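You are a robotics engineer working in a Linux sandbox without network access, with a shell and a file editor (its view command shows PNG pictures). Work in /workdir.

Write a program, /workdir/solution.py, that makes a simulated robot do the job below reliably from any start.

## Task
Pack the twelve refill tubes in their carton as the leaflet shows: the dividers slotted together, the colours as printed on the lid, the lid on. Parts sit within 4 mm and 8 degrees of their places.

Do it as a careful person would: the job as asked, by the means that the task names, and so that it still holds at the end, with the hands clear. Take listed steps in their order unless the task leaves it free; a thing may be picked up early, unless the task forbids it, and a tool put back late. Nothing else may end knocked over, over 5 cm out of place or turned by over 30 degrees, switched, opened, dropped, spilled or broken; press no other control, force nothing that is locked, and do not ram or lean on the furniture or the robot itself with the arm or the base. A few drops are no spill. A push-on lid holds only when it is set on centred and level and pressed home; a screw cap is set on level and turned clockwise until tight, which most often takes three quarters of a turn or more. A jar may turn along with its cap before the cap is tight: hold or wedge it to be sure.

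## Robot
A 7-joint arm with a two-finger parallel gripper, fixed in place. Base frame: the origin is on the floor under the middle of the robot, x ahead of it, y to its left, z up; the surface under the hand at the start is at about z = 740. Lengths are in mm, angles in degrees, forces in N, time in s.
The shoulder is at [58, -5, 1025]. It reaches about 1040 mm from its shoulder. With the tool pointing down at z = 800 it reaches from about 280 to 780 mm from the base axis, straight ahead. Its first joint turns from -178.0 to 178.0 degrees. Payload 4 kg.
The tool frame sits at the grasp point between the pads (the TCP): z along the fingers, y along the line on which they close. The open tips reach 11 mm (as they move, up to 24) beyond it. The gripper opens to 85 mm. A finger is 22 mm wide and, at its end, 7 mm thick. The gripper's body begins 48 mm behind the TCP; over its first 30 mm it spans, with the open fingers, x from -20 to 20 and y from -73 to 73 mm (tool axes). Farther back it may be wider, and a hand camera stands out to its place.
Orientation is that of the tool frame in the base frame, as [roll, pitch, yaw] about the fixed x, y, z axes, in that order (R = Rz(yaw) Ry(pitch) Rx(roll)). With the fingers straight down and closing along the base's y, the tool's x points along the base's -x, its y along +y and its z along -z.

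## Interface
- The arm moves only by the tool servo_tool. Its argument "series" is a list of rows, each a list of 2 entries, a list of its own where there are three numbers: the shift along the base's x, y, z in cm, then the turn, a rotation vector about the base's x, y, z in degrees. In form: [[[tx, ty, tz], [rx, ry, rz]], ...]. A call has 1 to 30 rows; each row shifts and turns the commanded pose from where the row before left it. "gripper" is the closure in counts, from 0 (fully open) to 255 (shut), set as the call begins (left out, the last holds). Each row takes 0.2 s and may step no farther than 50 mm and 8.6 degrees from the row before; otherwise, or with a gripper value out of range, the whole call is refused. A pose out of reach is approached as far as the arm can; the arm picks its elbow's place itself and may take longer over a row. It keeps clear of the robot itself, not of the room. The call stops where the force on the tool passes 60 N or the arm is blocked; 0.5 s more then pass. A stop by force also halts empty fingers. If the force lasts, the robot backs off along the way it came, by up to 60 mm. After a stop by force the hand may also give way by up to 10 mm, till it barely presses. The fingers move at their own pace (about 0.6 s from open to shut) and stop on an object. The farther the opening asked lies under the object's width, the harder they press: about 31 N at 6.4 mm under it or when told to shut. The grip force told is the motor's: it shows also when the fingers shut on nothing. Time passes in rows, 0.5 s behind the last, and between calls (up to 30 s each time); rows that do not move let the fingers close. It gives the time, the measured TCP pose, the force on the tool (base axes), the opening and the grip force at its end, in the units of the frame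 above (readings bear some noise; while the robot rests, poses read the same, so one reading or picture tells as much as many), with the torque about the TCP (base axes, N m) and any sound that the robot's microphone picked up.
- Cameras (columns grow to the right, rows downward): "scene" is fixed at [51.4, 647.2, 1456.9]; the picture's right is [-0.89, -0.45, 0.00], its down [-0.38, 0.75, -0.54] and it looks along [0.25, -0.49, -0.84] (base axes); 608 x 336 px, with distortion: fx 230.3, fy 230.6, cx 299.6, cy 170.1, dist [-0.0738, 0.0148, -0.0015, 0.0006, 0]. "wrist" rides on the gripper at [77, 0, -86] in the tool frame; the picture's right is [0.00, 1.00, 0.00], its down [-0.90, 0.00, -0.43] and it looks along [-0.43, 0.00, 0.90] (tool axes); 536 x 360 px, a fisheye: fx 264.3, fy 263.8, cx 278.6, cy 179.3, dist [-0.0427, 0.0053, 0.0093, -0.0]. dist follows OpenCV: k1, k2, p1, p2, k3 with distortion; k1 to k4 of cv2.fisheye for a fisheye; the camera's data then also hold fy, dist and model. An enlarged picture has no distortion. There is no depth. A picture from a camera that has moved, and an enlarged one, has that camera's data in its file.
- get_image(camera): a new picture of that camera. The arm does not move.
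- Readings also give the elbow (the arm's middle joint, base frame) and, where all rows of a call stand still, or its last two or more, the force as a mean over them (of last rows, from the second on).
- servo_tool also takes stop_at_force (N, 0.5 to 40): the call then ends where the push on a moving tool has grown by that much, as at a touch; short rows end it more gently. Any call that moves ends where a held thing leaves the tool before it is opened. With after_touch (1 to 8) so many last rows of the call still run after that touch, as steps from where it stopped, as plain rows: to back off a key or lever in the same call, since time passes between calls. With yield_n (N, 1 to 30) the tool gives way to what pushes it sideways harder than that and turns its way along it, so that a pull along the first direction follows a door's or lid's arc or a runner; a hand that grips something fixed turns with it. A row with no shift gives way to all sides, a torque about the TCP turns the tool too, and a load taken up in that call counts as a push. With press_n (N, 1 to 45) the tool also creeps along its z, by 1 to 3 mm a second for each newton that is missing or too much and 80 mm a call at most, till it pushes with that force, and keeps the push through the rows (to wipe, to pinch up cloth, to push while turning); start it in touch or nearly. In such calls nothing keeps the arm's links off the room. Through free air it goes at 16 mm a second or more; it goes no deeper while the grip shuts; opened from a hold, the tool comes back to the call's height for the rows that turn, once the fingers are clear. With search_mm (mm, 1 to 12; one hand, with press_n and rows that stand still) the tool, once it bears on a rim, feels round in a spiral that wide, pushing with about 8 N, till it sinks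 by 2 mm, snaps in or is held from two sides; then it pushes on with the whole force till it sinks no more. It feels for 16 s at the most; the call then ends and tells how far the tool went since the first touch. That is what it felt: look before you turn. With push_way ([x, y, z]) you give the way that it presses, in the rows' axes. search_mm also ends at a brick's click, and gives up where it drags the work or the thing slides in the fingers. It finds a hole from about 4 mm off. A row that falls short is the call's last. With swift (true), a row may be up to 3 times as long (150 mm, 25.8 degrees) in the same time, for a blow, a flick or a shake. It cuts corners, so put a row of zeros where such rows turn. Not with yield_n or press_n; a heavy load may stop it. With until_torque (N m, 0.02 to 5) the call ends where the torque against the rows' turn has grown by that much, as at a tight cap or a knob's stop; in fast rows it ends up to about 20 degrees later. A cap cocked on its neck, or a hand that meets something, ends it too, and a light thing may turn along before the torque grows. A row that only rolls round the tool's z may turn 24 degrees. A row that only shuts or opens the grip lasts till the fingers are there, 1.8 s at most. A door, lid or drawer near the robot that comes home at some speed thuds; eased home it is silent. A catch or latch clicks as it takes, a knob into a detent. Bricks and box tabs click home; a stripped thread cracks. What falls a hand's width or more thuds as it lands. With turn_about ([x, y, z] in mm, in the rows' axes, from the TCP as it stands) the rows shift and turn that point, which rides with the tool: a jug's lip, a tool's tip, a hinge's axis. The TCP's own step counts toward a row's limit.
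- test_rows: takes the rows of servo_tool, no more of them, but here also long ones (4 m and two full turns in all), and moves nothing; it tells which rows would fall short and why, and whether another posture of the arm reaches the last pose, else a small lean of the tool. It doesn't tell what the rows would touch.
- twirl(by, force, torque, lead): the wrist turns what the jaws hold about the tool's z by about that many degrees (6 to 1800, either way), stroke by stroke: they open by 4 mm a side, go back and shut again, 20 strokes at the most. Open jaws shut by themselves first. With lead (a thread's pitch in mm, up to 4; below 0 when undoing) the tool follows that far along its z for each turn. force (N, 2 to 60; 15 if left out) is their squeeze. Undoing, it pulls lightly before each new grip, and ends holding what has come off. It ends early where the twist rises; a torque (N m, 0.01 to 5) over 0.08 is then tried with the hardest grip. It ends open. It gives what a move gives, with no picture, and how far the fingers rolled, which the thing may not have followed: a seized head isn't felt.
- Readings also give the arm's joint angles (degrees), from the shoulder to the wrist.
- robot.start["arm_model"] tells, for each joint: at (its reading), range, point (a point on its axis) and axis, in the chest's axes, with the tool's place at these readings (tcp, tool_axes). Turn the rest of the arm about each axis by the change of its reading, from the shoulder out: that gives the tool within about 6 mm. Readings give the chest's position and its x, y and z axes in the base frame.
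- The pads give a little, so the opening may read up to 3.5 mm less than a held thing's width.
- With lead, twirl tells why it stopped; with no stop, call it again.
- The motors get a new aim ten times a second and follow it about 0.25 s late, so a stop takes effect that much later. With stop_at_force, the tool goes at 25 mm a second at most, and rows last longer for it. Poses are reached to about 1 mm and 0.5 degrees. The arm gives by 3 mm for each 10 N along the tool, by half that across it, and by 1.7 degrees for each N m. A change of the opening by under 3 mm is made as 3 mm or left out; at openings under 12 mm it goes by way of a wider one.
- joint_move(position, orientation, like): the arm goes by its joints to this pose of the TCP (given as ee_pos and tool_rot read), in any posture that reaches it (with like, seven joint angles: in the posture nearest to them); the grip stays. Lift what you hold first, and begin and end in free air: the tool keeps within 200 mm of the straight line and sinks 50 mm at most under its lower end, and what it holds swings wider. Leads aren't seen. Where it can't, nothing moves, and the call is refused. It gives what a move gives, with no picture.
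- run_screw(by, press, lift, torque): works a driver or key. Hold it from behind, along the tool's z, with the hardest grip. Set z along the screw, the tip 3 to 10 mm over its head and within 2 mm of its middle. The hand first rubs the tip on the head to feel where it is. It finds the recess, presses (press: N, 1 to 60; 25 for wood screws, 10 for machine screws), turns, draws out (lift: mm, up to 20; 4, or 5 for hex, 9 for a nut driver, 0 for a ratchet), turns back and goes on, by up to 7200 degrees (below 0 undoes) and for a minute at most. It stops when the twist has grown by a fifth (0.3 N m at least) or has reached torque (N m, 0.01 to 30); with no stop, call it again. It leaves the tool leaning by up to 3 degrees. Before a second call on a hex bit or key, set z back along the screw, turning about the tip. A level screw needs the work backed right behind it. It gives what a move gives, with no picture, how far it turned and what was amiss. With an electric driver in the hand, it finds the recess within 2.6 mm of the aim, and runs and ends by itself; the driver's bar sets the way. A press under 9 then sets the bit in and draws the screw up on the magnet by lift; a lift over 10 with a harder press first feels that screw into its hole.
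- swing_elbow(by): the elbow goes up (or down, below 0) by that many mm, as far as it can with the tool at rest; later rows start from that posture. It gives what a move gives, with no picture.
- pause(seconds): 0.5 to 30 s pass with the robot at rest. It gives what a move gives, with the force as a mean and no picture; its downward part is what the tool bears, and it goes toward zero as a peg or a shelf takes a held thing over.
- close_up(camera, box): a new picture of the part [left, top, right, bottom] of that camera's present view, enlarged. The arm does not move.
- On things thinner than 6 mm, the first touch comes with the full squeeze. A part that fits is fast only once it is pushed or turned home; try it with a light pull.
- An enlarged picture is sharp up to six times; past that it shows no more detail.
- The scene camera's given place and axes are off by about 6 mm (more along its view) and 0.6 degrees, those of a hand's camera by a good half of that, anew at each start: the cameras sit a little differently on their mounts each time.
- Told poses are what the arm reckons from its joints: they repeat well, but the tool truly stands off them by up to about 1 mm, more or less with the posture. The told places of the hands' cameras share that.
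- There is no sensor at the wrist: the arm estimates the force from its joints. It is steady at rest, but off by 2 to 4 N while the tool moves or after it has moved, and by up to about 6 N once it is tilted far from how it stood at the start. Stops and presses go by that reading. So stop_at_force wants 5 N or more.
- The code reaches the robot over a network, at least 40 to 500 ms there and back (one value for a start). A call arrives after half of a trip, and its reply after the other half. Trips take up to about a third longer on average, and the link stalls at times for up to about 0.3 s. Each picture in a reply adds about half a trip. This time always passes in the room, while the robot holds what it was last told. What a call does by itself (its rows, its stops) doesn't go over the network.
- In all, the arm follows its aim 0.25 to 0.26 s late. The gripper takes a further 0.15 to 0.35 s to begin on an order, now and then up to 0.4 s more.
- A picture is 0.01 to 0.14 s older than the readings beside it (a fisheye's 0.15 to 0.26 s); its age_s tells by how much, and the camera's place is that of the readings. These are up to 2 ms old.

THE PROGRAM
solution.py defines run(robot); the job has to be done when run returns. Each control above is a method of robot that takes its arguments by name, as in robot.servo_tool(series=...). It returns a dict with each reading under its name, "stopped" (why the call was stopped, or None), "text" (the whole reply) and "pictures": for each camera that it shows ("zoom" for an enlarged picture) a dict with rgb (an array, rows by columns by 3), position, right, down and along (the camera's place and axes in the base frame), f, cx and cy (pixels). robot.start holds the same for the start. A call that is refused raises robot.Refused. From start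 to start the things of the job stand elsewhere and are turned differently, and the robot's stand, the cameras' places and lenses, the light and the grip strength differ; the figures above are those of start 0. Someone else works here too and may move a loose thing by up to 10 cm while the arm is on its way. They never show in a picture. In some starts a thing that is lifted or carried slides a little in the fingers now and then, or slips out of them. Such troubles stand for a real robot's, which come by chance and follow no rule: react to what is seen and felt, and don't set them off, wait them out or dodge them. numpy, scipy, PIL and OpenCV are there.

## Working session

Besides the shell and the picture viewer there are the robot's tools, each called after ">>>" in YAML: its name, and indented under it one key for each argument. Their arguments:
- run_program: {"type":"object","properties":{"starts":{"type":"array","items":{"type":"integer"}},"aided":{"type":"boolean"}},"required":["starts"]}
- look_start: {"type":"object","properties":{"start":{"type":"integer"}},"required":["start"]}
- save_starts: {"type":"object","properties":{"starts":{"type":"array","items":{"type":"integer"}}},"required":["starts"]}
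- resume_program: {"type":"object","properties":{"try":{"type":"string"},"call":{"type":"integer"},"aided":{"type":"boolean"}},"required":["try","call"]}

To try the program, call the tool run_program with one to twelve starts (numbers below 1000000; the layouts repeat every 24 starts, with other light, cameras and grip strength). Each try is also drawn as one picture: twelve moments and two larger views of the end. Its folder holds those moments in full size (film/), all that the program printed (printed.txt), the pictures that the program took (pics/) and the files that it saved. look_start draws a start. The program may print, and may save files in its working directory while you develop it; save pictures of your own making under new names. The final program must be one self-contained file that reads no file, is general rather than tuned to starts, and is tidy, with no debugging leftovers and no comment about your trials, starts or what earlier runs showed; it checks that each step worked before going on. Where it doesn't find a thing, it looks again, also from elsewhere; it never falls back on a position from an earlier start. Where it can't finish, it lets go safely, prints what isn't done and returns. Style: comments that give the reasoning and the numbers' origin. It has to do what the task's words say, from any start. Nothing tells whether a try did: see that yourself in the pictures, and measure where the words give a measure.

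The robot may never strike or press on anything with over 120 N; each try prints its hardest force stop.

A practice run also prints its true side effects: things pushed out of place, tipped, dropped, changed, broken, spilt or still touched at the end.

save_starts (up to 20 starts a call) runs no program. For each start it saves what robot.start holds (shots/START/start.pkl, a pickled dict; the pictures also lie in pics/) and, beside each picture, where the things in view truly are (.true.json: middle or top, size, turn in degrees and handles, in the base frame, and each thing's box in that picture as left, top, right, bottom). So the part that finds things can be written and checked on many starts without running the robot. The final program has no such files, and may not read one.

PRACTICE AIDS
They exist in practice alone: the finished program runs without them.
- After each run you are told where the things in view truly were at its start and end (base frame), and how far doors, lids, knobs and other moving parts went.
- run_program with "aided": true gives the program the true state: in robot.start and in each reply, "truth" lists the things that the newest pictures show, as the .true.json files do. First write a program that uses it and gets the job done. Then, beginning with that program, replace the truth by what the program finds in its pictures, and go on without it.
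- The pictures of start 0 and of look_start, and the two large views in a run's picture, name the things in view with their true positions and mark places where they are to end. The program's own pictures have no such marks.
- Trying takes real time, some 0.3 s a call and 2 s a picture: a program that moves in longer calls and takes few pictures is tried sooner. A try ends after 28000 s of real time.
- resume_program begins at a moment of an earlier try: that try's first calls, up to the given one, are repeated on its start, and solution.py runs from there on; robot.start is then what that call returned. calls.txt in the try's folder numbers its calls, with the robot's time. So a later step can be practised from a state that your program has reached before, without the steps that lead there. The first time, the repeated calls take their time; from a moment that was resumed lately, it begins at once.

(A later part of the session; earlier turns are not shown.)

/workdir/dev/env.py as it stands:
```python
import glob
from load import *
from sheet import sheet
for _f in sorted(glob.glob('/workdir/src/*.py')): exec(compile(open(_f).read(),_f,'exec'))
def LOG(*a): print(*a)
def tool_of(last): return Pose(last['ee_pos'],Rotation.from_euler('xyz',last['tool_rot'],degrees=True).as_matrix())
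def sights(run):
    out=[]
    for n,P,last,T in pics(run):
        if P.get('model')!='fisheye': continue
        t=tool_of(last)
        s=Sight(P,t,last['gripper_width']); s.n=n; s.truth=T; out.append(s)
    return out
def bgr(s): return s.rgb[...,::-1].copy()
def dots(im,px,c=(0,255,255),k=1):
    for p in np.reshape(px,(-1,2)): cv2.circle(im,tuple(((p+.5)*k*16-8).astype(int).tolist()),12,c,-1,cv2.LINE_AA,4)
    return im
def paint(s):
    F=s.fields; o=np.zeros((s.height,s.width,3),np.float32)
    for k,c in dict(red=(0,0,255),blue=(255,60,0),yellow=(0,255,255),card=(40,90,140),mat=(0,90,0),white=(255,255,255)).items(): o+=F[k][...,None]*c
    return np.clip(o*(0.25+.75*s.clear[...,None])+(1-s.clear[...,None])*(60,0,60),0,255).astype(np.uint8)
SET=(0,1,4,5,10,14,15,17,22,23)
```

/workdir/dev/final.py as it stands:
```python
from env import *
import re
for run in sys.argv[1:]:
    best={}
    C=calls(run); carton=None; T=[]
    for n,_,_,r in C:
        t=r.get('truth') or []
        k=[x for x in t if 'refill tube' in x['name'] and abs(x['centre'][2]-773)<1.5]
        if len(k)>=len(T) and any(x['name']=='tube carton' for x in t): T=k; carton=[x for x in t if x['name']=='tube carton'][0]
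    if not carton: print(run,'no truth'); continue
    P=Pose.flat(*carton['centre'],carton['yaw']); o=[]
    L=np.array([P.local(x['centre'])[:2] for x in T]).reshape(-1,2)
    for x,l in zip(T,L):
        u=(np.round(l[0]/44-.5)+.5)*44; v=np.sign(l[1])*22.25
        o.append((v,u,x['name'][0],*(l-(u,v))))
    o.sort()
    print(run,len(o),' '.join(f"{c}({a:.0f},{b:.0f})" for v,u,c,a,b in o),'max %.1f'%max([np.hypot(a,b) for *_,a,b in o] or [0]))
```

>>> run_program:
  starts: [8,9,11,12,13,16,18,21]
  aided: true

```text
start 8: the program ran to its end; ended at 959 s after 468 calls; force stops 2, the hardest at 82 N; side effects: none; picture: runs/034_start8/film.png
truly, at the start (base frame, mm): tube carton middle [407.0, 491.0, 775.0], turned -45.0 degrees; short divider middle [81.0, 635.0, 770.0], turned 19.0 degrees; short divider middle [91.0, 605.0, 770.0], turned 19.0 degrees; short divider middle [102.0, 575.0, 770.0], turned 19.0 degrees; short divider middle [113.0, 545.0, 770.0], turned 19.0 degrees; short divider middle [123.0, 515.0, 770.0], turned 19.0 degrees; long divider middle [184.0, 671.0, 770.0], turned -48.0 degrees; red refill tube middle [505.0, 546.0, 770.0], turned 155.0 degrees; blue refill tube middle [504.0, 147.0, 770.0], turned 178.0 degrees; yellow refill tube middle [308.0, 419.0, 770.0], turned -172.0 degrees; yellow refill tube middle [602.0, 74.0, 770.0], turned -77.0 degrees; red refill tube middle [260.0, 377.0, 770.0], turned 58.0 degrees; blue refill tube middle [679.0, 284.0, 770.0], turned 156.0 degrees; blue refill tube middle [438.0, 301.0, 770.0], turned -49.0 degrees; red refill tube middle [586.0, 283.0, 770.0], turned 18.0 degrees; yellow refill tube middle [532.0, 234.0, 770.0], turned 8.0 degrees
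truly, at the end (base frame, mm): tube carton lid middle [409.0, 500.0, 812.0], turned 135.0 degrees; leaflet middle [597.0, 668.0, 873.0], turned -44.0 degrees; long divider holder middle [184.0, 671.0, 752.0], turned -47.0 degrees; short divider holder middle [102.0, 574.0, 752.0], turned 19.0 degrees
Again: the short divider slipped out of the fingers
Again: the blue tube slipped out of the fingers
Again: the arm did not get through: out of reach
Again: the blue tube could not be taken where it lay
Packed.

start 9: the program ran to its end; ended at 616 s after 343 calls; force stops 0; side effects: none; picture: runs/034_start9/film.png
truly, at the start (base frame, mm): tube carton middle [446.0, 541.0, 775.0], turned -50.0 degrees; short divider middle [81.0, 624.0, 770.0], turned 68.0 degrees; short divider middle [110.0, 613.0, 770.0], turned 68.0 degrees; short divider middle [140.0, 601.0, 770.0], turned 68.0 degrees; short divider middle [170.0, 589.0, 770.0], turned 68.0 degrees; short divider middle [200.0, 577.0, 770.0], turned 68.0 degrees; long divider middle [204.0, 704.0, 770.0], turned -39.0 degrees; red refill tube middle [659.0, 211.0, 770.0], turned -43.0 degrees; blue refill tube middle [652.0, 322.0, 770.0], turned 125.0 degrees; yellow refill tube middle [659.0, 422.0, 770.0], turned 164.0 degrees; yellow refill tube middle [713.0, 253.0, 770.0], turned -100.0 degrees; red refill tube middle [395.0, 404.0, 770.0], turned 138.0 degrees; blue refill tube middle [308.0, 363.0, 770.0], turned -62.0 degrees; blue refill tube middle [540.0, 328.0, 770.0], turned -38.0 degrees; red refill tube middle [562.0, 130.0, 770.0], turned 16.0 degrees; yellow refill tube middle [422.0, 275.0, 770.0], turned -98.0 degrees
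truly, at the end (base frame, mm): tube carton lid middle [447.0, 539.0, 812.0], turned -51.0 degrees; leaflet middle [697.0, 717.0, 873.0], turned -40.0 degrees; long divider holder middle [205.0, 704.0, 752.0], turned -40.0 degrees; short divider holder middle [140.0, 601.0, 752.0], turned 68.0 degrees
Packed.

start 11: the program ran to its end; ended at 597 s after 345 calls; force stops 0; side effects: none; picture: runs/034_start11/film.png
truly, at the start (base frame, mm): tube carton middle [359.0, 405.0, 775.0], turned -46.0 degrees; short divider middle [-39.0, 571.0, 770.0], turned 43.0 degrees; short divider middle [-17.0, 548.0, 770.0], turned 43.0 degrees; short divider middle [5.0, 525.0, 770.0], turned 43.0 degrees; short divider middle [27.0, 501.0, 770.0], turned 43.0 degrees; short divider middle [49.0, 478.0, 770.0], turned 43.0 degrees; long divider middle [62.0, 602.0, 770.0], turned -40.0 degrees; red refill tube middle [524.0, 139.0, 770.0], turned -174.0 degrees; blue refill tube middle [319.0, 209.0, 770.0], turned -31.0 degrees; yellow refill tube middle [224.0, 407.0, 770.0], turned -46.0 degrees; yellow refill tube middle [515.0, 16.0, 770.0], turned -4.0 degrees; red refill tube middle [613.0, 219.0, 770.0], turned -86.0 degrees; blue refill tube middle [274.0, 255.0, 770.0], turned 50.0 degrees; blue refill tube middle [464.0, 448.0, 770.0], turned -12.0 degrees; red refill tube middle [517.0, 238.0, 770.0], turned -114.0 degrees; yellow refill tube middle [644.0, 289.0, 770.0], turned -138.0 degrees
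truly, at the end (base frame, mm): tube carton middle [360.0, 404.0, 775.0], turned -45.0 degrees; tube carton lid middle [360.0, 404.0, 812.0], turned 135.0 degrees; leaflet middle [590.0, 569.0, 873.0], turned -50.0 degrees; long divider holder middle [62.0, 602.0, 752.0], turned -41.0 degrees; short divider holder middle [7.0, 522.0, 752.0], turned 43.0 degrees
Again: the short divider was not between the fingers
Packed.

start 12: the program ran to its end; ended at 1080 s after 482 calls; force stops 0; side effects: none; picture: runs/034_start12/film.png
truly, at the start (base frame, mm): tube carton middle [437.0, 413.0, 775.0], turned -47.0 degrees; short divider middle [94.0, 551.0, 770.0], turned 34.0 degrees; short divider middle [112.0, 525.0, 770.0], turned 34.0 degrees; short divider middle [130.0, 498.0, 770.0], turned 34.0 degrees; short divider middle [148.0, 472.0, 770.0], turned 34.0 degrees; short divider middle [166.0, 445.0, 770.0], turned 34.0 degrees; long divider middle [185.0, 601.0, 770.0], turned -47.0 degrees; red refill tube middle [447.0, 561.0, 770.0], turned -65.0 degrees; blue refill tube middle [593.0, 261.0, 770.0], turned 108.0 degrees; yellow refill tube middle [236.0, 325.0, 770.0], turned -115.0 degrees; yellow refill tube middle [784.0, 89.0, 770.0], turned -166.0 degrees; red refill tube middle [621.0, 191.0, 770.0], turned 14.0 degrees; blue refill tube middle [538.0, 483.0, 770.0], turned 68.0 degrees; blue refill tube middle [370.0, 199.0, 770.0], turned -25.0 degrees; red refill tube middle [619.0, 401.0, 770.0], turned 35.0 degrees; yellow refill tube middle [273.0, 437.0, 770.0], turned 172.0 degrees
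truly, at the end (base frame, mm): tube carton middle [438.0, 415.0, 775.0], turned -47.0 degrees; tube carton lid middle [438.0, 416.0, 812.0], turned -47.0 degrees; leaflet middle [621.0, 640.0, 873.0], turned -49.0 degrees; long divider holder middle [185.0, 601.0, 752.0], turned -47.0 degrees; short divider holder middle [133.0, 495.0, 752.0], turned 34.0 degrees
Again: the short divider slipped out of the fingers
Again: the blue tube was not where it had been seen
Again: the yellow tube slipped out of the fingers
Again: the yellow tube could not be taken where it lay
Again: the yellow tube could not be taken where it lay
Packed.

start 13: the program ran to its end; ended at 620 s after 348 calls; force stops 0; side effects: none; picture: runs/034_start13/film.png
truly, at the start (base frame, mm): tube carton middle [346.0, 582.0, 775.0], turned -54.0 degrees; short divider middle [-80.0, 689.0, 770.0], turned 42.0 degrees; short divider middle [-59.0, 665.0, 770.0], turned 42.0 degrees; short divider middle [-37.0, 641.0, 770.0], turned 42.0 degrees; short divider middle [-16.0, 617.0, 770.0], turned 42.0 degrees; short divider middle [5.0, 593.0, 770.0], turned 42.0 degrees; long divider middle [85.0, 656.0, 770.0], turned -34.0 degrees; red refill tube middle [363.0, 388.0, 770.0], turned -134.0 degrees; blue refill tube middle [389.0, 323.0, 770.0], turned -52.0 degrees; yellow refill tube middle [691.0, 411.0, 770.0], turned -17.0 degrees; yellow refill tube middle [533.0, 130.0, 770.0], turned -84.0 degrees; red refill tube middle [588.0, 404.0, 770.0], turned 161.0 degrees; blue refill tube middle [478.0, 424.0, 770.0], turned 93.0 degrees; blue refill tube middle [651.0, 289.0, 770.0], turned 32.0 degrees; red refill tube middle [247.0, 341.0, 770.0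], turned -151.0 degrees; yellow refill tube middle [467.0, 212.0, 770.0], turned 130.0 degrees
truly, at the end (base frame, mm): tube carton lid middle [348.0, 583.0, 812.0], turned -54.0 degrees; leaflet middle [534.0, 705.0, 873.0], turned -51.0 degrees; long divider holder middle [86.0, 656.0, 752.0], turned -35.0 degrees; short divider holder middle [-35.0, 638.0, 752.0], turned 42.0 degrees
Again: the lid was not between the fingers
Packed.

start 16: the program ran to its end; ended at 785 s after 373 calls; force stops 0; side effects: none; picture: runs/034_start16/film.png
truly, at the start (base frame, mm): tube carton middle [375.0, 481.0, 775.0], turned -46.0 degrees; short divider middle [54.0, 593.0, 770.0], turned 42.0 degrees; short divider middle [75.0, 569.0, 770.0], turned 42.0 degrees; short divider middle [97.0, 545.0, 770.0], turned 42.0 degrees; short divider middle [118.0, 521.0, 770.0], turned 42.0 degrees; short divider middle [139.0, 497.0, 770.0], turned 42.0 degrees; long divider middle [131.0, 652.0, 770.0], turned -42.0 degrees; red refill tube middle [645.0, 237.0, 770.0], turned -66.0 degrees; blue refill tube middle [782.0, 315.0, 770.0], turned -132.0 degrees; yellow refill tube middle [578.0, 407.0, 770.0], turned -174.0 degrees; yellow refill tube middle [329.0, 315.0, 770.0], turned 90.0 degrees; red refill tube middle [562.0, 15.0, 770.0], turned -152.0 degrees; blue refill tube middle [514.0, 492.0, 770.0], turned -52.0 degrees; blue refill tube middle [286.0, 366.0, 770.0], turned 101.0 degrees; red refill tube middle [697.0, 206.0, 770.0], turned 142.0 degrees; yellow refill tube middle [560.0, 166.0, 770.0], turned -125.0 degrees
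truly, at the end (base frame, mm): tube carton lid middle [375.0, 483.0, 812.0], turned -46.0 degrees; leaflet middle [588.0, 630.0, 873.0], turned -46.0 degrees; short divider holder middle [96.0, 546.0, 752.0], turned 42.0 degrees; long divider holder middle [131.0, 653.0, 752.0], turned -42.0 degrees
Again: the red tube slipped out of the fingers
Packed.

start 18: the program ran to its end; ended at 706 s after 335 calls; force stops 0; side effects: none; picture: runs/034_start18/film.png
truly, at the start (base frame, mm): tube carton middle [469.0, 325.0, 775.0], turned 129.0 degrees; short divider middle [11.0, 567.0, 770.0], turned 64.0 degrees; short divider middle [40.0, 553.0, 770.0], turned 64.0 degrees; short divider middle [68.0, 539.0, 770.0], turned 64.0 degrees; short divider middle [97.0, 525.0, 770.0], turned 64.0 degrees; short divider middle [126.0, 511.0, 770.0], turned 64.0 degrees; long divider middle [226.0, 541.0, 770.0], turned -53.0 degrees; red refill tube middle [573.0, 122.0, 770.0], turned -100.0 degrees; blue refill tube middle [609.0, 422.0, 770.0], turned -118.0 degrees; yellow refill tube middle [690.0, 273.0, 770.0], turned -16.0 degrees; yellow refill tube middle [434.0, 134.0, 770.0], turned 134.0 degrees; red refill tube middle [644.0, 366.0, 770.0], turned 82.0 degrees; blue refill tube middle [326.0, 301.0, 770.0], turned -45.0 degrees; blue refill tube middle [624.0, -8.0, 770.0], turned 168.0 degrees; red refill tube middle [685.0, 113.0, 770.0], turned 78.0 degrees; yellow refill tube middle [755.0, 243.0, 770.0], turned -153.0 degrees
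truly, at the end (base frame, mm): tube carton middle [470.0, 325.0, 775.0], turned 128.0 degrees; tube carton lid middle [469.0, 325.0, 812.0], turned -52.0 degrees; leaflet middle [591.0, 647.0, 873.0], turned -44.0 degrees; long divider holder middle [226.0, 541.0, 752.0], turned -53.0 degrees
Packed.

start 21: the program ran to its end; ended at 723 s after 373 calls; force stops 0; side effects: none; picture: runs/034_start21/film.png
truly, at the start (base frame, mm): tube carton middle [342.0, 472.0, 775.0], turned 94.0 degrees; short divider middle [17.0, 640.0, 770.0], turned 53.0 degrees; short divider middle [42.0, 621.0, 770.0], turned 53.0 degrees; short divider middle [68.0, 602.0, 770.0], turned 53.0 degrees; short divider middle [93.0, 582.0, 770.0], turned 53.0 degrees; short divider middle [119.0, 563.0, 770.0], turned 53.0 degrees; long divider middle [99.0, 750.0, 770.0], turned -58.0 degrees; red refill tube middle [441.0, 282.0, 770.0], turned 69.0 degrees; blue refill tube middle [605.0, 262.0, 770.0], turned 92.0 degrees; yellow refill tube middle [612.0, 396.0, 770.0], turned -163.0 degrees; yellow refill tube middle [434.0, 177.0, 770.0], turned -19.0 degrees; red refill tube middle [549.0, 60.0, 770.0], turned -3.0 degrees; blue refill tube middle [640.0, 339.0, 770.0], turned 29.0 degrees; blue refill tube middle [651.0, 519.0, 770.0], turned 32.0 degrees; red refill tube middle [684.0, 144.0, 770.0], turned 85.0 degrees; yellow refill tube middle [210.0, 359.0, 770.0], turned -179.0 degrees
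truly, at the end (base frame, mm): tube carton middle [342.0, 473.0, 775.0], turned 93.0 degrees; tube carton lid middle [343.0, 474.0, 812.0], turned -87.0 degrees; short divider holder middle [68.0, 602.0, 752.0], turned 54.0 degrees; leaflet middle [548.0, 779.0, 873.0], turned -43.0 degrees; long divider holder middle [98.0, 749.0, 752.0], turned -58.0 degrees
Again: the blue tube was not where it had been seen
Packed.
```

```bash
cd /workdir; (cd dev; python3 final.py 034_start{8,9,11,12,13,16,18,21}); grep -A200 -m1 'blue tube slipped' runs/034_start8/log.txt | grep -v '  fit\|get_image' | cut -c1-260 | head -64
```

```text
034_start8 9 r(-2,2) b(-0,1) y(-1,-0) y(1,0) r(-0,-1) b(-2,0) y(-1,-1) b(-0,-0) r(-0,-0) max 3.0
034_start9 9 r(0,-1) b(-1,1) y(0,1) b(-1,-0) b(-0,0) r(0,0) y(2,1) y(-0,1) r(-0,1) max 1.9
034_start11 9 r(-1,0) y(0,0) y(-1,1) r(-1,-0) b(-0,0) r(-0,0) y(1,-1) y(-1,0) b(0,0) max 1.3
034_start12 9 r(-0,2) b(0,0) y(-1,1) y(-1,1) r(1,-0) b(-0,0) r(0,1) y(-0,-0) b(0,1) max 2.2
034_start13 9 r(-1,0) b(-0,1) y(0,1) y(-0,-1) b(0,0) r(-1,2) y(-1,0) b(-0,0) r(-0,-1) max 1.7
034_start16 9 r(0,1) y(-0,1) r(1,1) b(1,0) b(-0,2) r(-0,-0) y(-0,2) y(0,1) b(0,2) max 2.1
034_start18 9 b(0,-0) y(-1,-1) r(1,1) b(0,-0) r(1,-0) y(-1,-1) y(-1,0) b(-0,0) r(-0,1) max 1.2
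034_start21 9 r(-0,-1) b(-1,-0) y(-0,-1) b(1,-2) r(0,-1) y(-1,-2) y(-1,-1) b(-1,-1) r(-3,0) max 2.7
PRINT Again: the blue tube slipped out of the fingers
  #228 servo 17  t448 423.8 403.1 1060.5 | -179 -35 48 F 0 0 -1 w 0.00 g22 q 16 14 -38 101 19 33 -16 
search carton P[[408.8 494.2 740.9]|[  0.   0. 135.]] 0.64
  #230 servo 3  t451 407.3 458.3 1060.7 | -179 -35 52 F 1 -2 0 w 0.00 g22 q 24 18 -37 96 23 35 -19 
  #232 servo 6  t454 285.7 528.4 1060.3 | 179 -34 66 F 2 0 0 w 0.00 g22 q 35 19 -42 96 28 36 -23 
hunt blue tube P[[407.8 516.4 839.9]|[-5.7 -4.8 57.5]] 7.2 0.54
  #234 servo 19  t459 391.8 491.4 926.3 | -179 0 -23 F 0 0 3 w 0.00 g22 q 47 45 -18 63 13 73 -88 
  #236 servo 16  t463 379.1 474.1 926.8 | -180 -19 56 F 0 0 0 w 0.00 g22 q 32 34 -37 93 33 41 -27 
  #238 servo 16  t467 392.0 491.7 924.9 | 180 0 136 F 1 0 0 w 0.00 g22 q 33 54 -55 61 42 82 55 
  #239 swing 0 by=300 t470 392.1 491.3 924.9 | 180 0 135 F 2 0 1 w 0.00 g22 q 56 44 2 63 -1 72 81 out of reach, approached as far as the arm can: row 1
hunt blue tube P[[403.3 514.6 842.5]|[-50.8 167.   -1.7]] 174.4 0.58
plan blue tube P[[406.  515.3 841.6]|[-155.5  -89.6   -1.5]] inf None None
plan blue tube P[[190.6 407.  756.9]|[ 82.2  59.9 -82.2]] inf None None
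plan blue tube P[[190.6 407.  756.9]|[ 112.1   27.1 -112.1]] 9.2 [  0. -50.   0.] [-13.38  -0.    11.22]
plan blue tube P[[190.6 407.  756.9]|[ 48.8  80.1 -48.8]] 9.2 [  0. -50.   0.] [-13.38  -0.    11.22]
plan blue tube P[[330.6 307.  756.9]|[ 98.4  44.5 -98.4]] inf None None
plan blue tube P[[330.6 307.  756.9]|[ 125.4    4.  -125.4]] 9.6 [  0. -50.   0.] [-13.38  -0.    11.22]
plan blue tube P[[330.6 307.  756.9]|[ 66.6  71.  -66.6]] 9.6 [  0. -50.   0.] [-13.38  -0.    11.22]
plan blue tube P[[430.6 167.  756.9]|[ 113.9   24.5 -113.9]] inf None None
plan blue tube P[[430.6 167.  756.9]|[-116.    21.2  116. ]] 10.4 [  0. -60.   0.] [-15.12  -0.     8.73]
plan blue tube P[[430.6 167.  756.9]|[ 84.3  58.2 -84.3]] 10.4 [  0. -60.   0.] [-15.12  -0.     8.73]
plan blue tube P[[230.6 487.  756.9]|[ 83.2  59.1 -83.2]] inf None None
plan blue tube P[[230.6 487.  756.9]|[ 113.    25.8 -113. ]] 7.6 [  0. -50.   0.] [-13.38  -0.    11.22]
plan blue tube P[[230.6 487.  756.9]|[ 50.   79.6 -50. ]] 7.8 [  0. -60.   0.] [-15.12  -0.     8.73]
plan blue tube P[[406.  515.3 841.6]|[-155.5  -89.6   -1.5]] inf None None
plan blue tube P[[438.4 300.8 770.9]|[0. 0. 0.]] 15.1 [0. 0. 0.] [ 0.    0.   25.46]
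TAKE blue tube P[[438.4 300.8 770.9]|[0. 0. 0.]] True
  #241 servo 1 grip=112 t479 392.0 491.3 924.9 | 179 0 135 F 2 0 1 w 47.9 g0 q 56 44 2 63 -1 72 81 
  #242 servo 15  t483 438.9 300.7 860.2 | -179 0 39 F 0 0 1 w 47.9 g0 q 53 36 24 95 -18 52 17 
  #244 servo 2  t484 439.3 300.6 860.0 | -180 0 40 F 0 -2 0 w 47.9 g0 q 53 36 24 95 -18 52 17 
  #245 servo 18 stop=8 t489 439.0 300.6 795.9 | 180 0 39 F 1 1 3 w 47.9 g0 q 52 42 22 98 -22 44 20 
  #247 servo 1 grip=255 t491 439.1 300.7 796.3 | 180 0 39 F 1 0 3 w 31.6 g27 q 52 42 22 98 -22 44 20 
  #248 servo 10  t494 439.3 300.9 898.6 | 180 0 39 F 0 0 -1 w 31.6 g27 q 54 33 25 92 -16 58 15 
  #249 servo 18  t498 344.1 585.8 897.9 | 179 0 124 F 0 0 -2 w 31.6 g27 q 65 54 3 47 -2 78 61 
HELD 250 blue tube P[[344.3 586.  872.5]|[-0.  -0.2 84.8]]
  #251 servo 2  t500 346.8 587.5 898.1 | 179 0 125 F 0 0 -2 w 31.6 g28 q 65 54 3 46 -2 79 62 
  #252 servo 19 stop=8 t504 344.5 587.4 829.7 | -179 0 125 F 1 -1 0 w 31.6 g27 q 65 58 3 51 -3 70 63 
left blue tube 30.0 30.4
  #254 servo 1 grip=146 t506 344.5 587.5 830.2 | -179 0 125 F 1 -1 1 w 36.4 g0 q 65 58 3 51 -3 70 63 
  #255 servo 4  t507 344.4 587.5 851.5 | 180 0 125 F 1 0 0 w 36.4 g0 q 65 56 3 50 -3 72 63 
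placed [1.44 0.25 0.  ]
plan blue tube P[[406.  515.3 841.6]|[-155.5  -89.6   -1.5]] inf None None
plan blue tube P[[370.6 307.  756.9]|[ 101.1   41.5 -101.1]] inf None None
plan blue tube P[[370.6 307.  756.9]|[-127.1    0.4  127.1]] 10.0 [  0. -50.   0.] [-13.38  -0.    11.22]
plan blue tube P[[370.6 307.  756.9]|[ 69.5  69.1 -69.5]] 10.0 [  0. -50.   0.] [-13.38  -0.    11.22]
plan blue tube P[[190.6 407.  756.9]|[ 82.2  59.9 -82.2]] inf None None
plan blue tube P[[190.6 407.  756.9]|[ 112.1   27.1 -112.1]] 10.2 [  0. -50.   0.] [-13.38  -0.    11.22]
plan blue tube P[[190.6 407.  756.9]|[ 48.8  80.1 -48.8]] 10.2 [  0. -50.   0.] [-13.38  -0.    11.22]
plan blue tube P[[410.6 247.  756.9]|[ 107.2   34.  -107.2]] inf None None
plan blue tube P[[410.6 247.  756.9]|[-122.1   10.5  122.1]] 10.2 [  0. -50.   0.] [-13.38  -0.    11.22]
plan blue tube P[[410.6 247.  756.9]|[ 76.5  64.4 -76.5]] 10.2 [  0. -50.   0.] [-13.38  -0.    11.22]
plan blue tube P[[430.6 167.  756.9]|[ 113.9   24.5 -113.9]] inf None None
plan blue tube P[[430.6 167.  756.9]|[-116.    21.2  116. ]] 11.5 [  0. -60.   0.] [-15.12  -0.     8.73]
plan blue tube P[[430.6 167.  756.9]|[ 84.3  58.2 -84.3]] 11.5 [  0. -60.   0.] [-15.12  -0.     8.73]
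plan blue tube P[[406.  515.3 841.6]|[-155.5  -89.6   -1.5]] inf None None
plan blue tube P[[593.1 166.7 770.9]|[0. 0. 0.]] 15.4 [0. 0. 0.] [ 0.    0.   25.46]
TAKE blue tube P[[593.1 166.7 770.9]|[0. 0. 0.]] True
  #257 servo 1 grip=112 t516 344.3 587.4 851.2 | -179 0 125 F 1 0 -1 w 48.3 g0 q 65 56 3 50 -3 72 63 
  #258 servo 21  t521 592.9 166.5 860.3 | -179 0 20 F 0 0 1 w 48.3 g0 q 31 45 26 78 -21 62 18 
  #260 servo 2  t522 593.9 167.4 860.6 | 179 0 19 F 0 0 0 w 48.3 g0 q 32 44 27 78 -21 61 17 
  #261 servo 18 stop=8 t527 594.1 167.5 796.0 | 180 0 19 F 0 0 1 w 48.3 g0 q 30 50 24 81 -23 54 19 
  #263 servo 1 grip=255 t529 594.2 167.6 796.4 | -179 0 19 F 1 0 1 w 31.6 g27 q 30 50 24 81 -23 53 19 
  #264 servo 10  t532 593.8 167.2 898.1 | -179 0 19 F 1 0 -2 w 31.6 g27 q 31 42 27 75 -19 66 17 
  #265 servo 10  t534 472.5 400.7 897.9 | -179 0 -34 F 0 0 0 w 31.6 g27 q 64 47 41 71 -30 71 -57 
```

```bash
cd /workdir; wc -l src/*.py; ls runs | tail -12; grep -n 'force\|stops so far' runs/034_start8/log.txt | cut -c1-200 | head -40
```

```text
   17 src/a_head.py
   23 src/b_const.py
   88 src/c_geom.py
   41 src/c_hand.py
   66 src/d_view.py
   62 src/e_sight.py
  179 src/f_fit.py
  154 src/g_things.py
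  128 src/h_arm.py
  526 src/i_parts.py
  220 src/j_bench.py
  438 src/k_job.py
 1942 total
030_start9
031_start9
032_start9
033_start8
034_start11
034_start12
034_start13
034_start16
034_start18
034_start21
034_start8
034_start9
165:  #94 servo 27 stop=8 t193 376.3 522.8 783.2 | 179 0 45 F 0 0 3 w 2.7 g22 q 57 55 -3 66 3 58 -15 stopped in row 27: the force on the tool changed by as much as was asked; the commanded pose now li
672:  #330 servo 2  t667 410.0 520.1 886.6 | 179 0 60 F 0 -1 6 w 0.00 g18 q 45 53 -27 56 22 73 -8 stops so far: 1, the hardest at 69 N | stopped in row 2: the force on the tool passed its limit at 69 
674:  #331 servo 4  t669 409.2 519.4 905.0 | 179 0 60 F 2 0 0 w 0.00 g22 q 45 52 -27 55 22 75 -8 stops so far: 1, the hardest at 69 N
675:  #332 servo 9  t671 361.4 448.4 1065.8 | 179 0 60 F 1 -1 -1 w 0.00 g21 q 41 34 -29 58 16 89 -6 stops so far: 1, the hardest at 69 N
676:  #333 servo 8  t674 361.6 447.4 1060.7 | -179 -34 55 F 0 0 0 w 0.00 g21 q 30 12 -31 102 15 33 -13 stops so far: 1, the hardest at 69 N
677:  #334 joint 0 posi=[361.52404013490616, 448.044136250828, 1060.8922312974555] orie=[180.0, -35.0, 56.06909945789152] like=[56.069099457891504, 10.0, 0.0, 103.2461349436201, 4.541547874457378e-15,
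678:  #335 servo 11  t679 407.1 517.4 886.2 | 179 0 60 F -3 -10 47 w 0.00 g18 q 55 50 -2 58 2 70 3 stops so far: 1, the hardest at 69 N
709:  #336 servo 1 grip=255 t697 408.9 520.6 885.6 | 179 -1 60 F 0 -5 43 w 0.00 g18 q 55 49 -2 59 1 69 3 stops so far: 1, the hardest at 69 N
710:  #337 servo 2  t698 409.6 522.9 886.5 | 179 -1 60 F -1 -3 6 w 0.00 g19 q 55 50 0 58 0 70 3 stops so far: 2, the hardest at 82 N | stopped in row 2: the force on the tool passed its limit at 82 N 
711:  #338 servo 2  t699 409.5 521.1 885.6 | -180 -2 60 F -3 -5 46 w 0.00 g18 q 55 49 0 59 0 68 3 stops so far: 2, the hardest at 82 N
713:  #339 servo 4  t701 408.5 519.7 886.1 | 179 -1 60 F 2 0 21 w 0.00 g17 q 55 49 0 59 0 69 3 stops so far: 2, the hardest at 82 N
714:  #340 servo 9  t703 358.9 444.0 1050.5 | 179 0 59 F 0 0 -1 w 0.00 g21 q 54 31 -2 62 1 85 3 stops so far: 2, the hardest at 82 N
715:  #341 servo 8  t706 360.5 448.3 1061.4 | -180 -34 56 F -1 -1 0 w 0.00 g20 q 53 10 -2 103 0 32 0 stops so far: 2, the hardest at 82 N
716:  #342 joint 0 posi=[360.82879160608934, 448.511085592253, 1060.8922312974555] orie=[180.0, -35.00000000000001, 56.157961353865126] like=[56.15796135386515, 10.0, 0.0, 103.24613494362012, -9.15923
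717:  #343 servo 11  t710 406.4 515.8 853.0 | 179 0 60 F 0 0 0 w 0.00 g21 q 55 51 0 61 0 66 3 stops so far: 2, the hardest at 82 N
718:  #344 servo 2  t711 406.3 514.5 852.9 | -179 0 59 F 0 0 1 w 0.00 g22 q 55 51 0 60 0 67 3 stops so far: 2, the hardest at 82 N
719:  #345 servo 13 stop=8 t714 406.5 516.0 897.9 | -179 0 60 F 0 0 -1 w 0.00 g21 q 55 49 -1 56 0 73 3 stops so far: 2, the hardest at 82 N
720:  #346 servo 5 pres=7 push=[0, 0, -1] t716 406.1 516.1 883.2 | -179 0 60 F 0 0 2 w 0.00 g21 q 55 50 -1 58 0 71 3 stops so far: 2, the hardest at 82 N
721:  #347 servo 19 pres=7 push=[0, 0, -1] t720 418.9 447.9 842.0 | -179 0 60 F 1 1 0 w 0.00 g21 q 50 46 -1 74 1 59 8 stops so far: 2, the hardest at 82 N
722:  #348 servo 2 pres=7 push=[0, 0, -1] t721 418.2 446.7 837.1 | -179 0 60 F 0 2 2 w 0.00 g21 q 50 46 -1 75 1 58 8 stops so far: 2, the hardest at 82 N
723:  #349 servo 4  t723 418.4 447.0 857.4 | -179 0 60 F 1 -1 0 w 0.00 g21 q 50 45 -1 73 1 60 8 stops so far: 2, the hardest at 82 N
725:  #350 servo 9  t725 424.7 402.4 1060.9 | -179 -35 47 F 2 -3 0 w 0.00 g21 q 46 10 -1 102 0 31 0 stops so far: 2, the hardest at 82 N
729:  #352 servo 3  t728 425.9 357.0 1053.8 | 180 -28 44 F 1 0 2 w 0.00 g21 q 44 9 0 101 0 40 0 stops so far: 2, the hardest at 82 N
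731:  #354 servo 6  t731 329.3 435.4 1054.1 | 179 -28 58 F 1 -1 0 w 0.00 g21 q 52 9 -6 101 2 40 -1 stops so far: 2, the hardest at 82 N
736:  #356 servo 17  t735 388.7 467.4 925.9 | 179 0 -24 F 0 0 2 w 0.00 g21 q 61 41 11 69 -8 70 -74 stops so far: 2, the hardest at 82 N
738:  #358 servo 16  t740 375.3 451.5 926.0 | -179 -20 54 F 2 0 1 w 0.00 g21 q 48 27 -9 98 8 34 -7 stops so far: 2, the hardest at 82 N
740:  #360 servo 16  t744 387.9 469.2 925.9 | 179 0 135 F 1 -1 0 w 0.00 g21 q 40 44 -30 67 22 72 65 stops so far: 2, the hardest at 82 N
746:  #362 servo 1 grip=112 t746 387.9 469.2 926.1 | 179 0 135 F 1 -1 0 w 47.9 g0 q 40 44 -30 67 22 72 65 stops so far: 2, the hardest at 82 N
747:  #363 servo 15  t750 397.1 476.8 862.8 | -180 -19 64 F 2 0 1 w 47.9 g0 q 44 37 -12 95 7 29 5 stops so far: 2, the hardest at 82 N
750:  #365 servo 2  t752 396.2 477.2 862.3 | -180 -19 64 F 1 0 1 w 47.9 g0 q 45 37 -11 95 7 29 4 stops so far: 2, the hardest at 82 N
751:  #366 servo 10 stop=8 t754 397.2 477.0 834.9 | -179 -19 64 F 2 0 1 w 47.9 g0 q 45 39 -11 97 8 24 4 stops so far: 2, the hardest at 82 N
754:  #368 servo 1 grip=255 t756 397.3 477.0 835.3 | -179 -19 64 F 2 0 1 w 32.0 g28 q 45 39 -11 97 8 24 4 stops so far: 2, the hardest at 82 N
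755:  #369 servo 7  t759 397.5 476.4 889.3 | -179 -19 64 F 0 0 -1 w 32.0 g27 q 44 34 -13 94 6 32 5 stops so far: 2, the hardest at 82 N
757:  #370 servo 20  t763 383.3 306.6 894.7 | -179 50 0 F 1 1 2 w 32.0 g27 q 27 59 -3 58 -20 106 -27 stops so far: 2, the hardest at 82 N
759:  #372 servo 2  t765 384.3 306.7 894.8 | 180 49 0 F 0 2 1 w 32.0 g27 q 27 58 -3 59 -20 106 -27 stops so far: 2, the hardest at 82 N
760:  #373 servo 27 stop=8 t771 384.3 306.4 794.0 | 179 49 0 F 0 0 4 w 32.0 g27 q 27 67 -2 60 -19 97 -24 stops so far: 2, the hardest at 82 N
762:  #374 servo 1 grip=136 t772 384.2 306.5 794.0 | 180 49 0 F 0 0 3 w 40.5 g0 q 27 67 -2 59 -19 97 -24 stops so far: 2, the hardest at 82 N
763:  #375 servo 7  t774 384.4 306.3 857.6 | 180 49 0 F 1 0 0 w 40.5 g0 q 27 62 -3 59 -20 102 -26 stops so far: 2, the hardest at 82 N
768:  #377 servo 1 grip=112 t777 384.3 306.3 857.4 | 180 49 0 F 1 0 0 w 47.6 g0 q 27 62 -3 59 -20 102 -26 stops so far: 2, the hardest at 82 N
769:  #378 servo 15  t781 371.1 307.1 860.2 | 179 0 40 F 1 -1 0 w 47.6 g0 q 41 30 -3 103 2 45 -7 stops so far: 2, the hardest at 82 N
```

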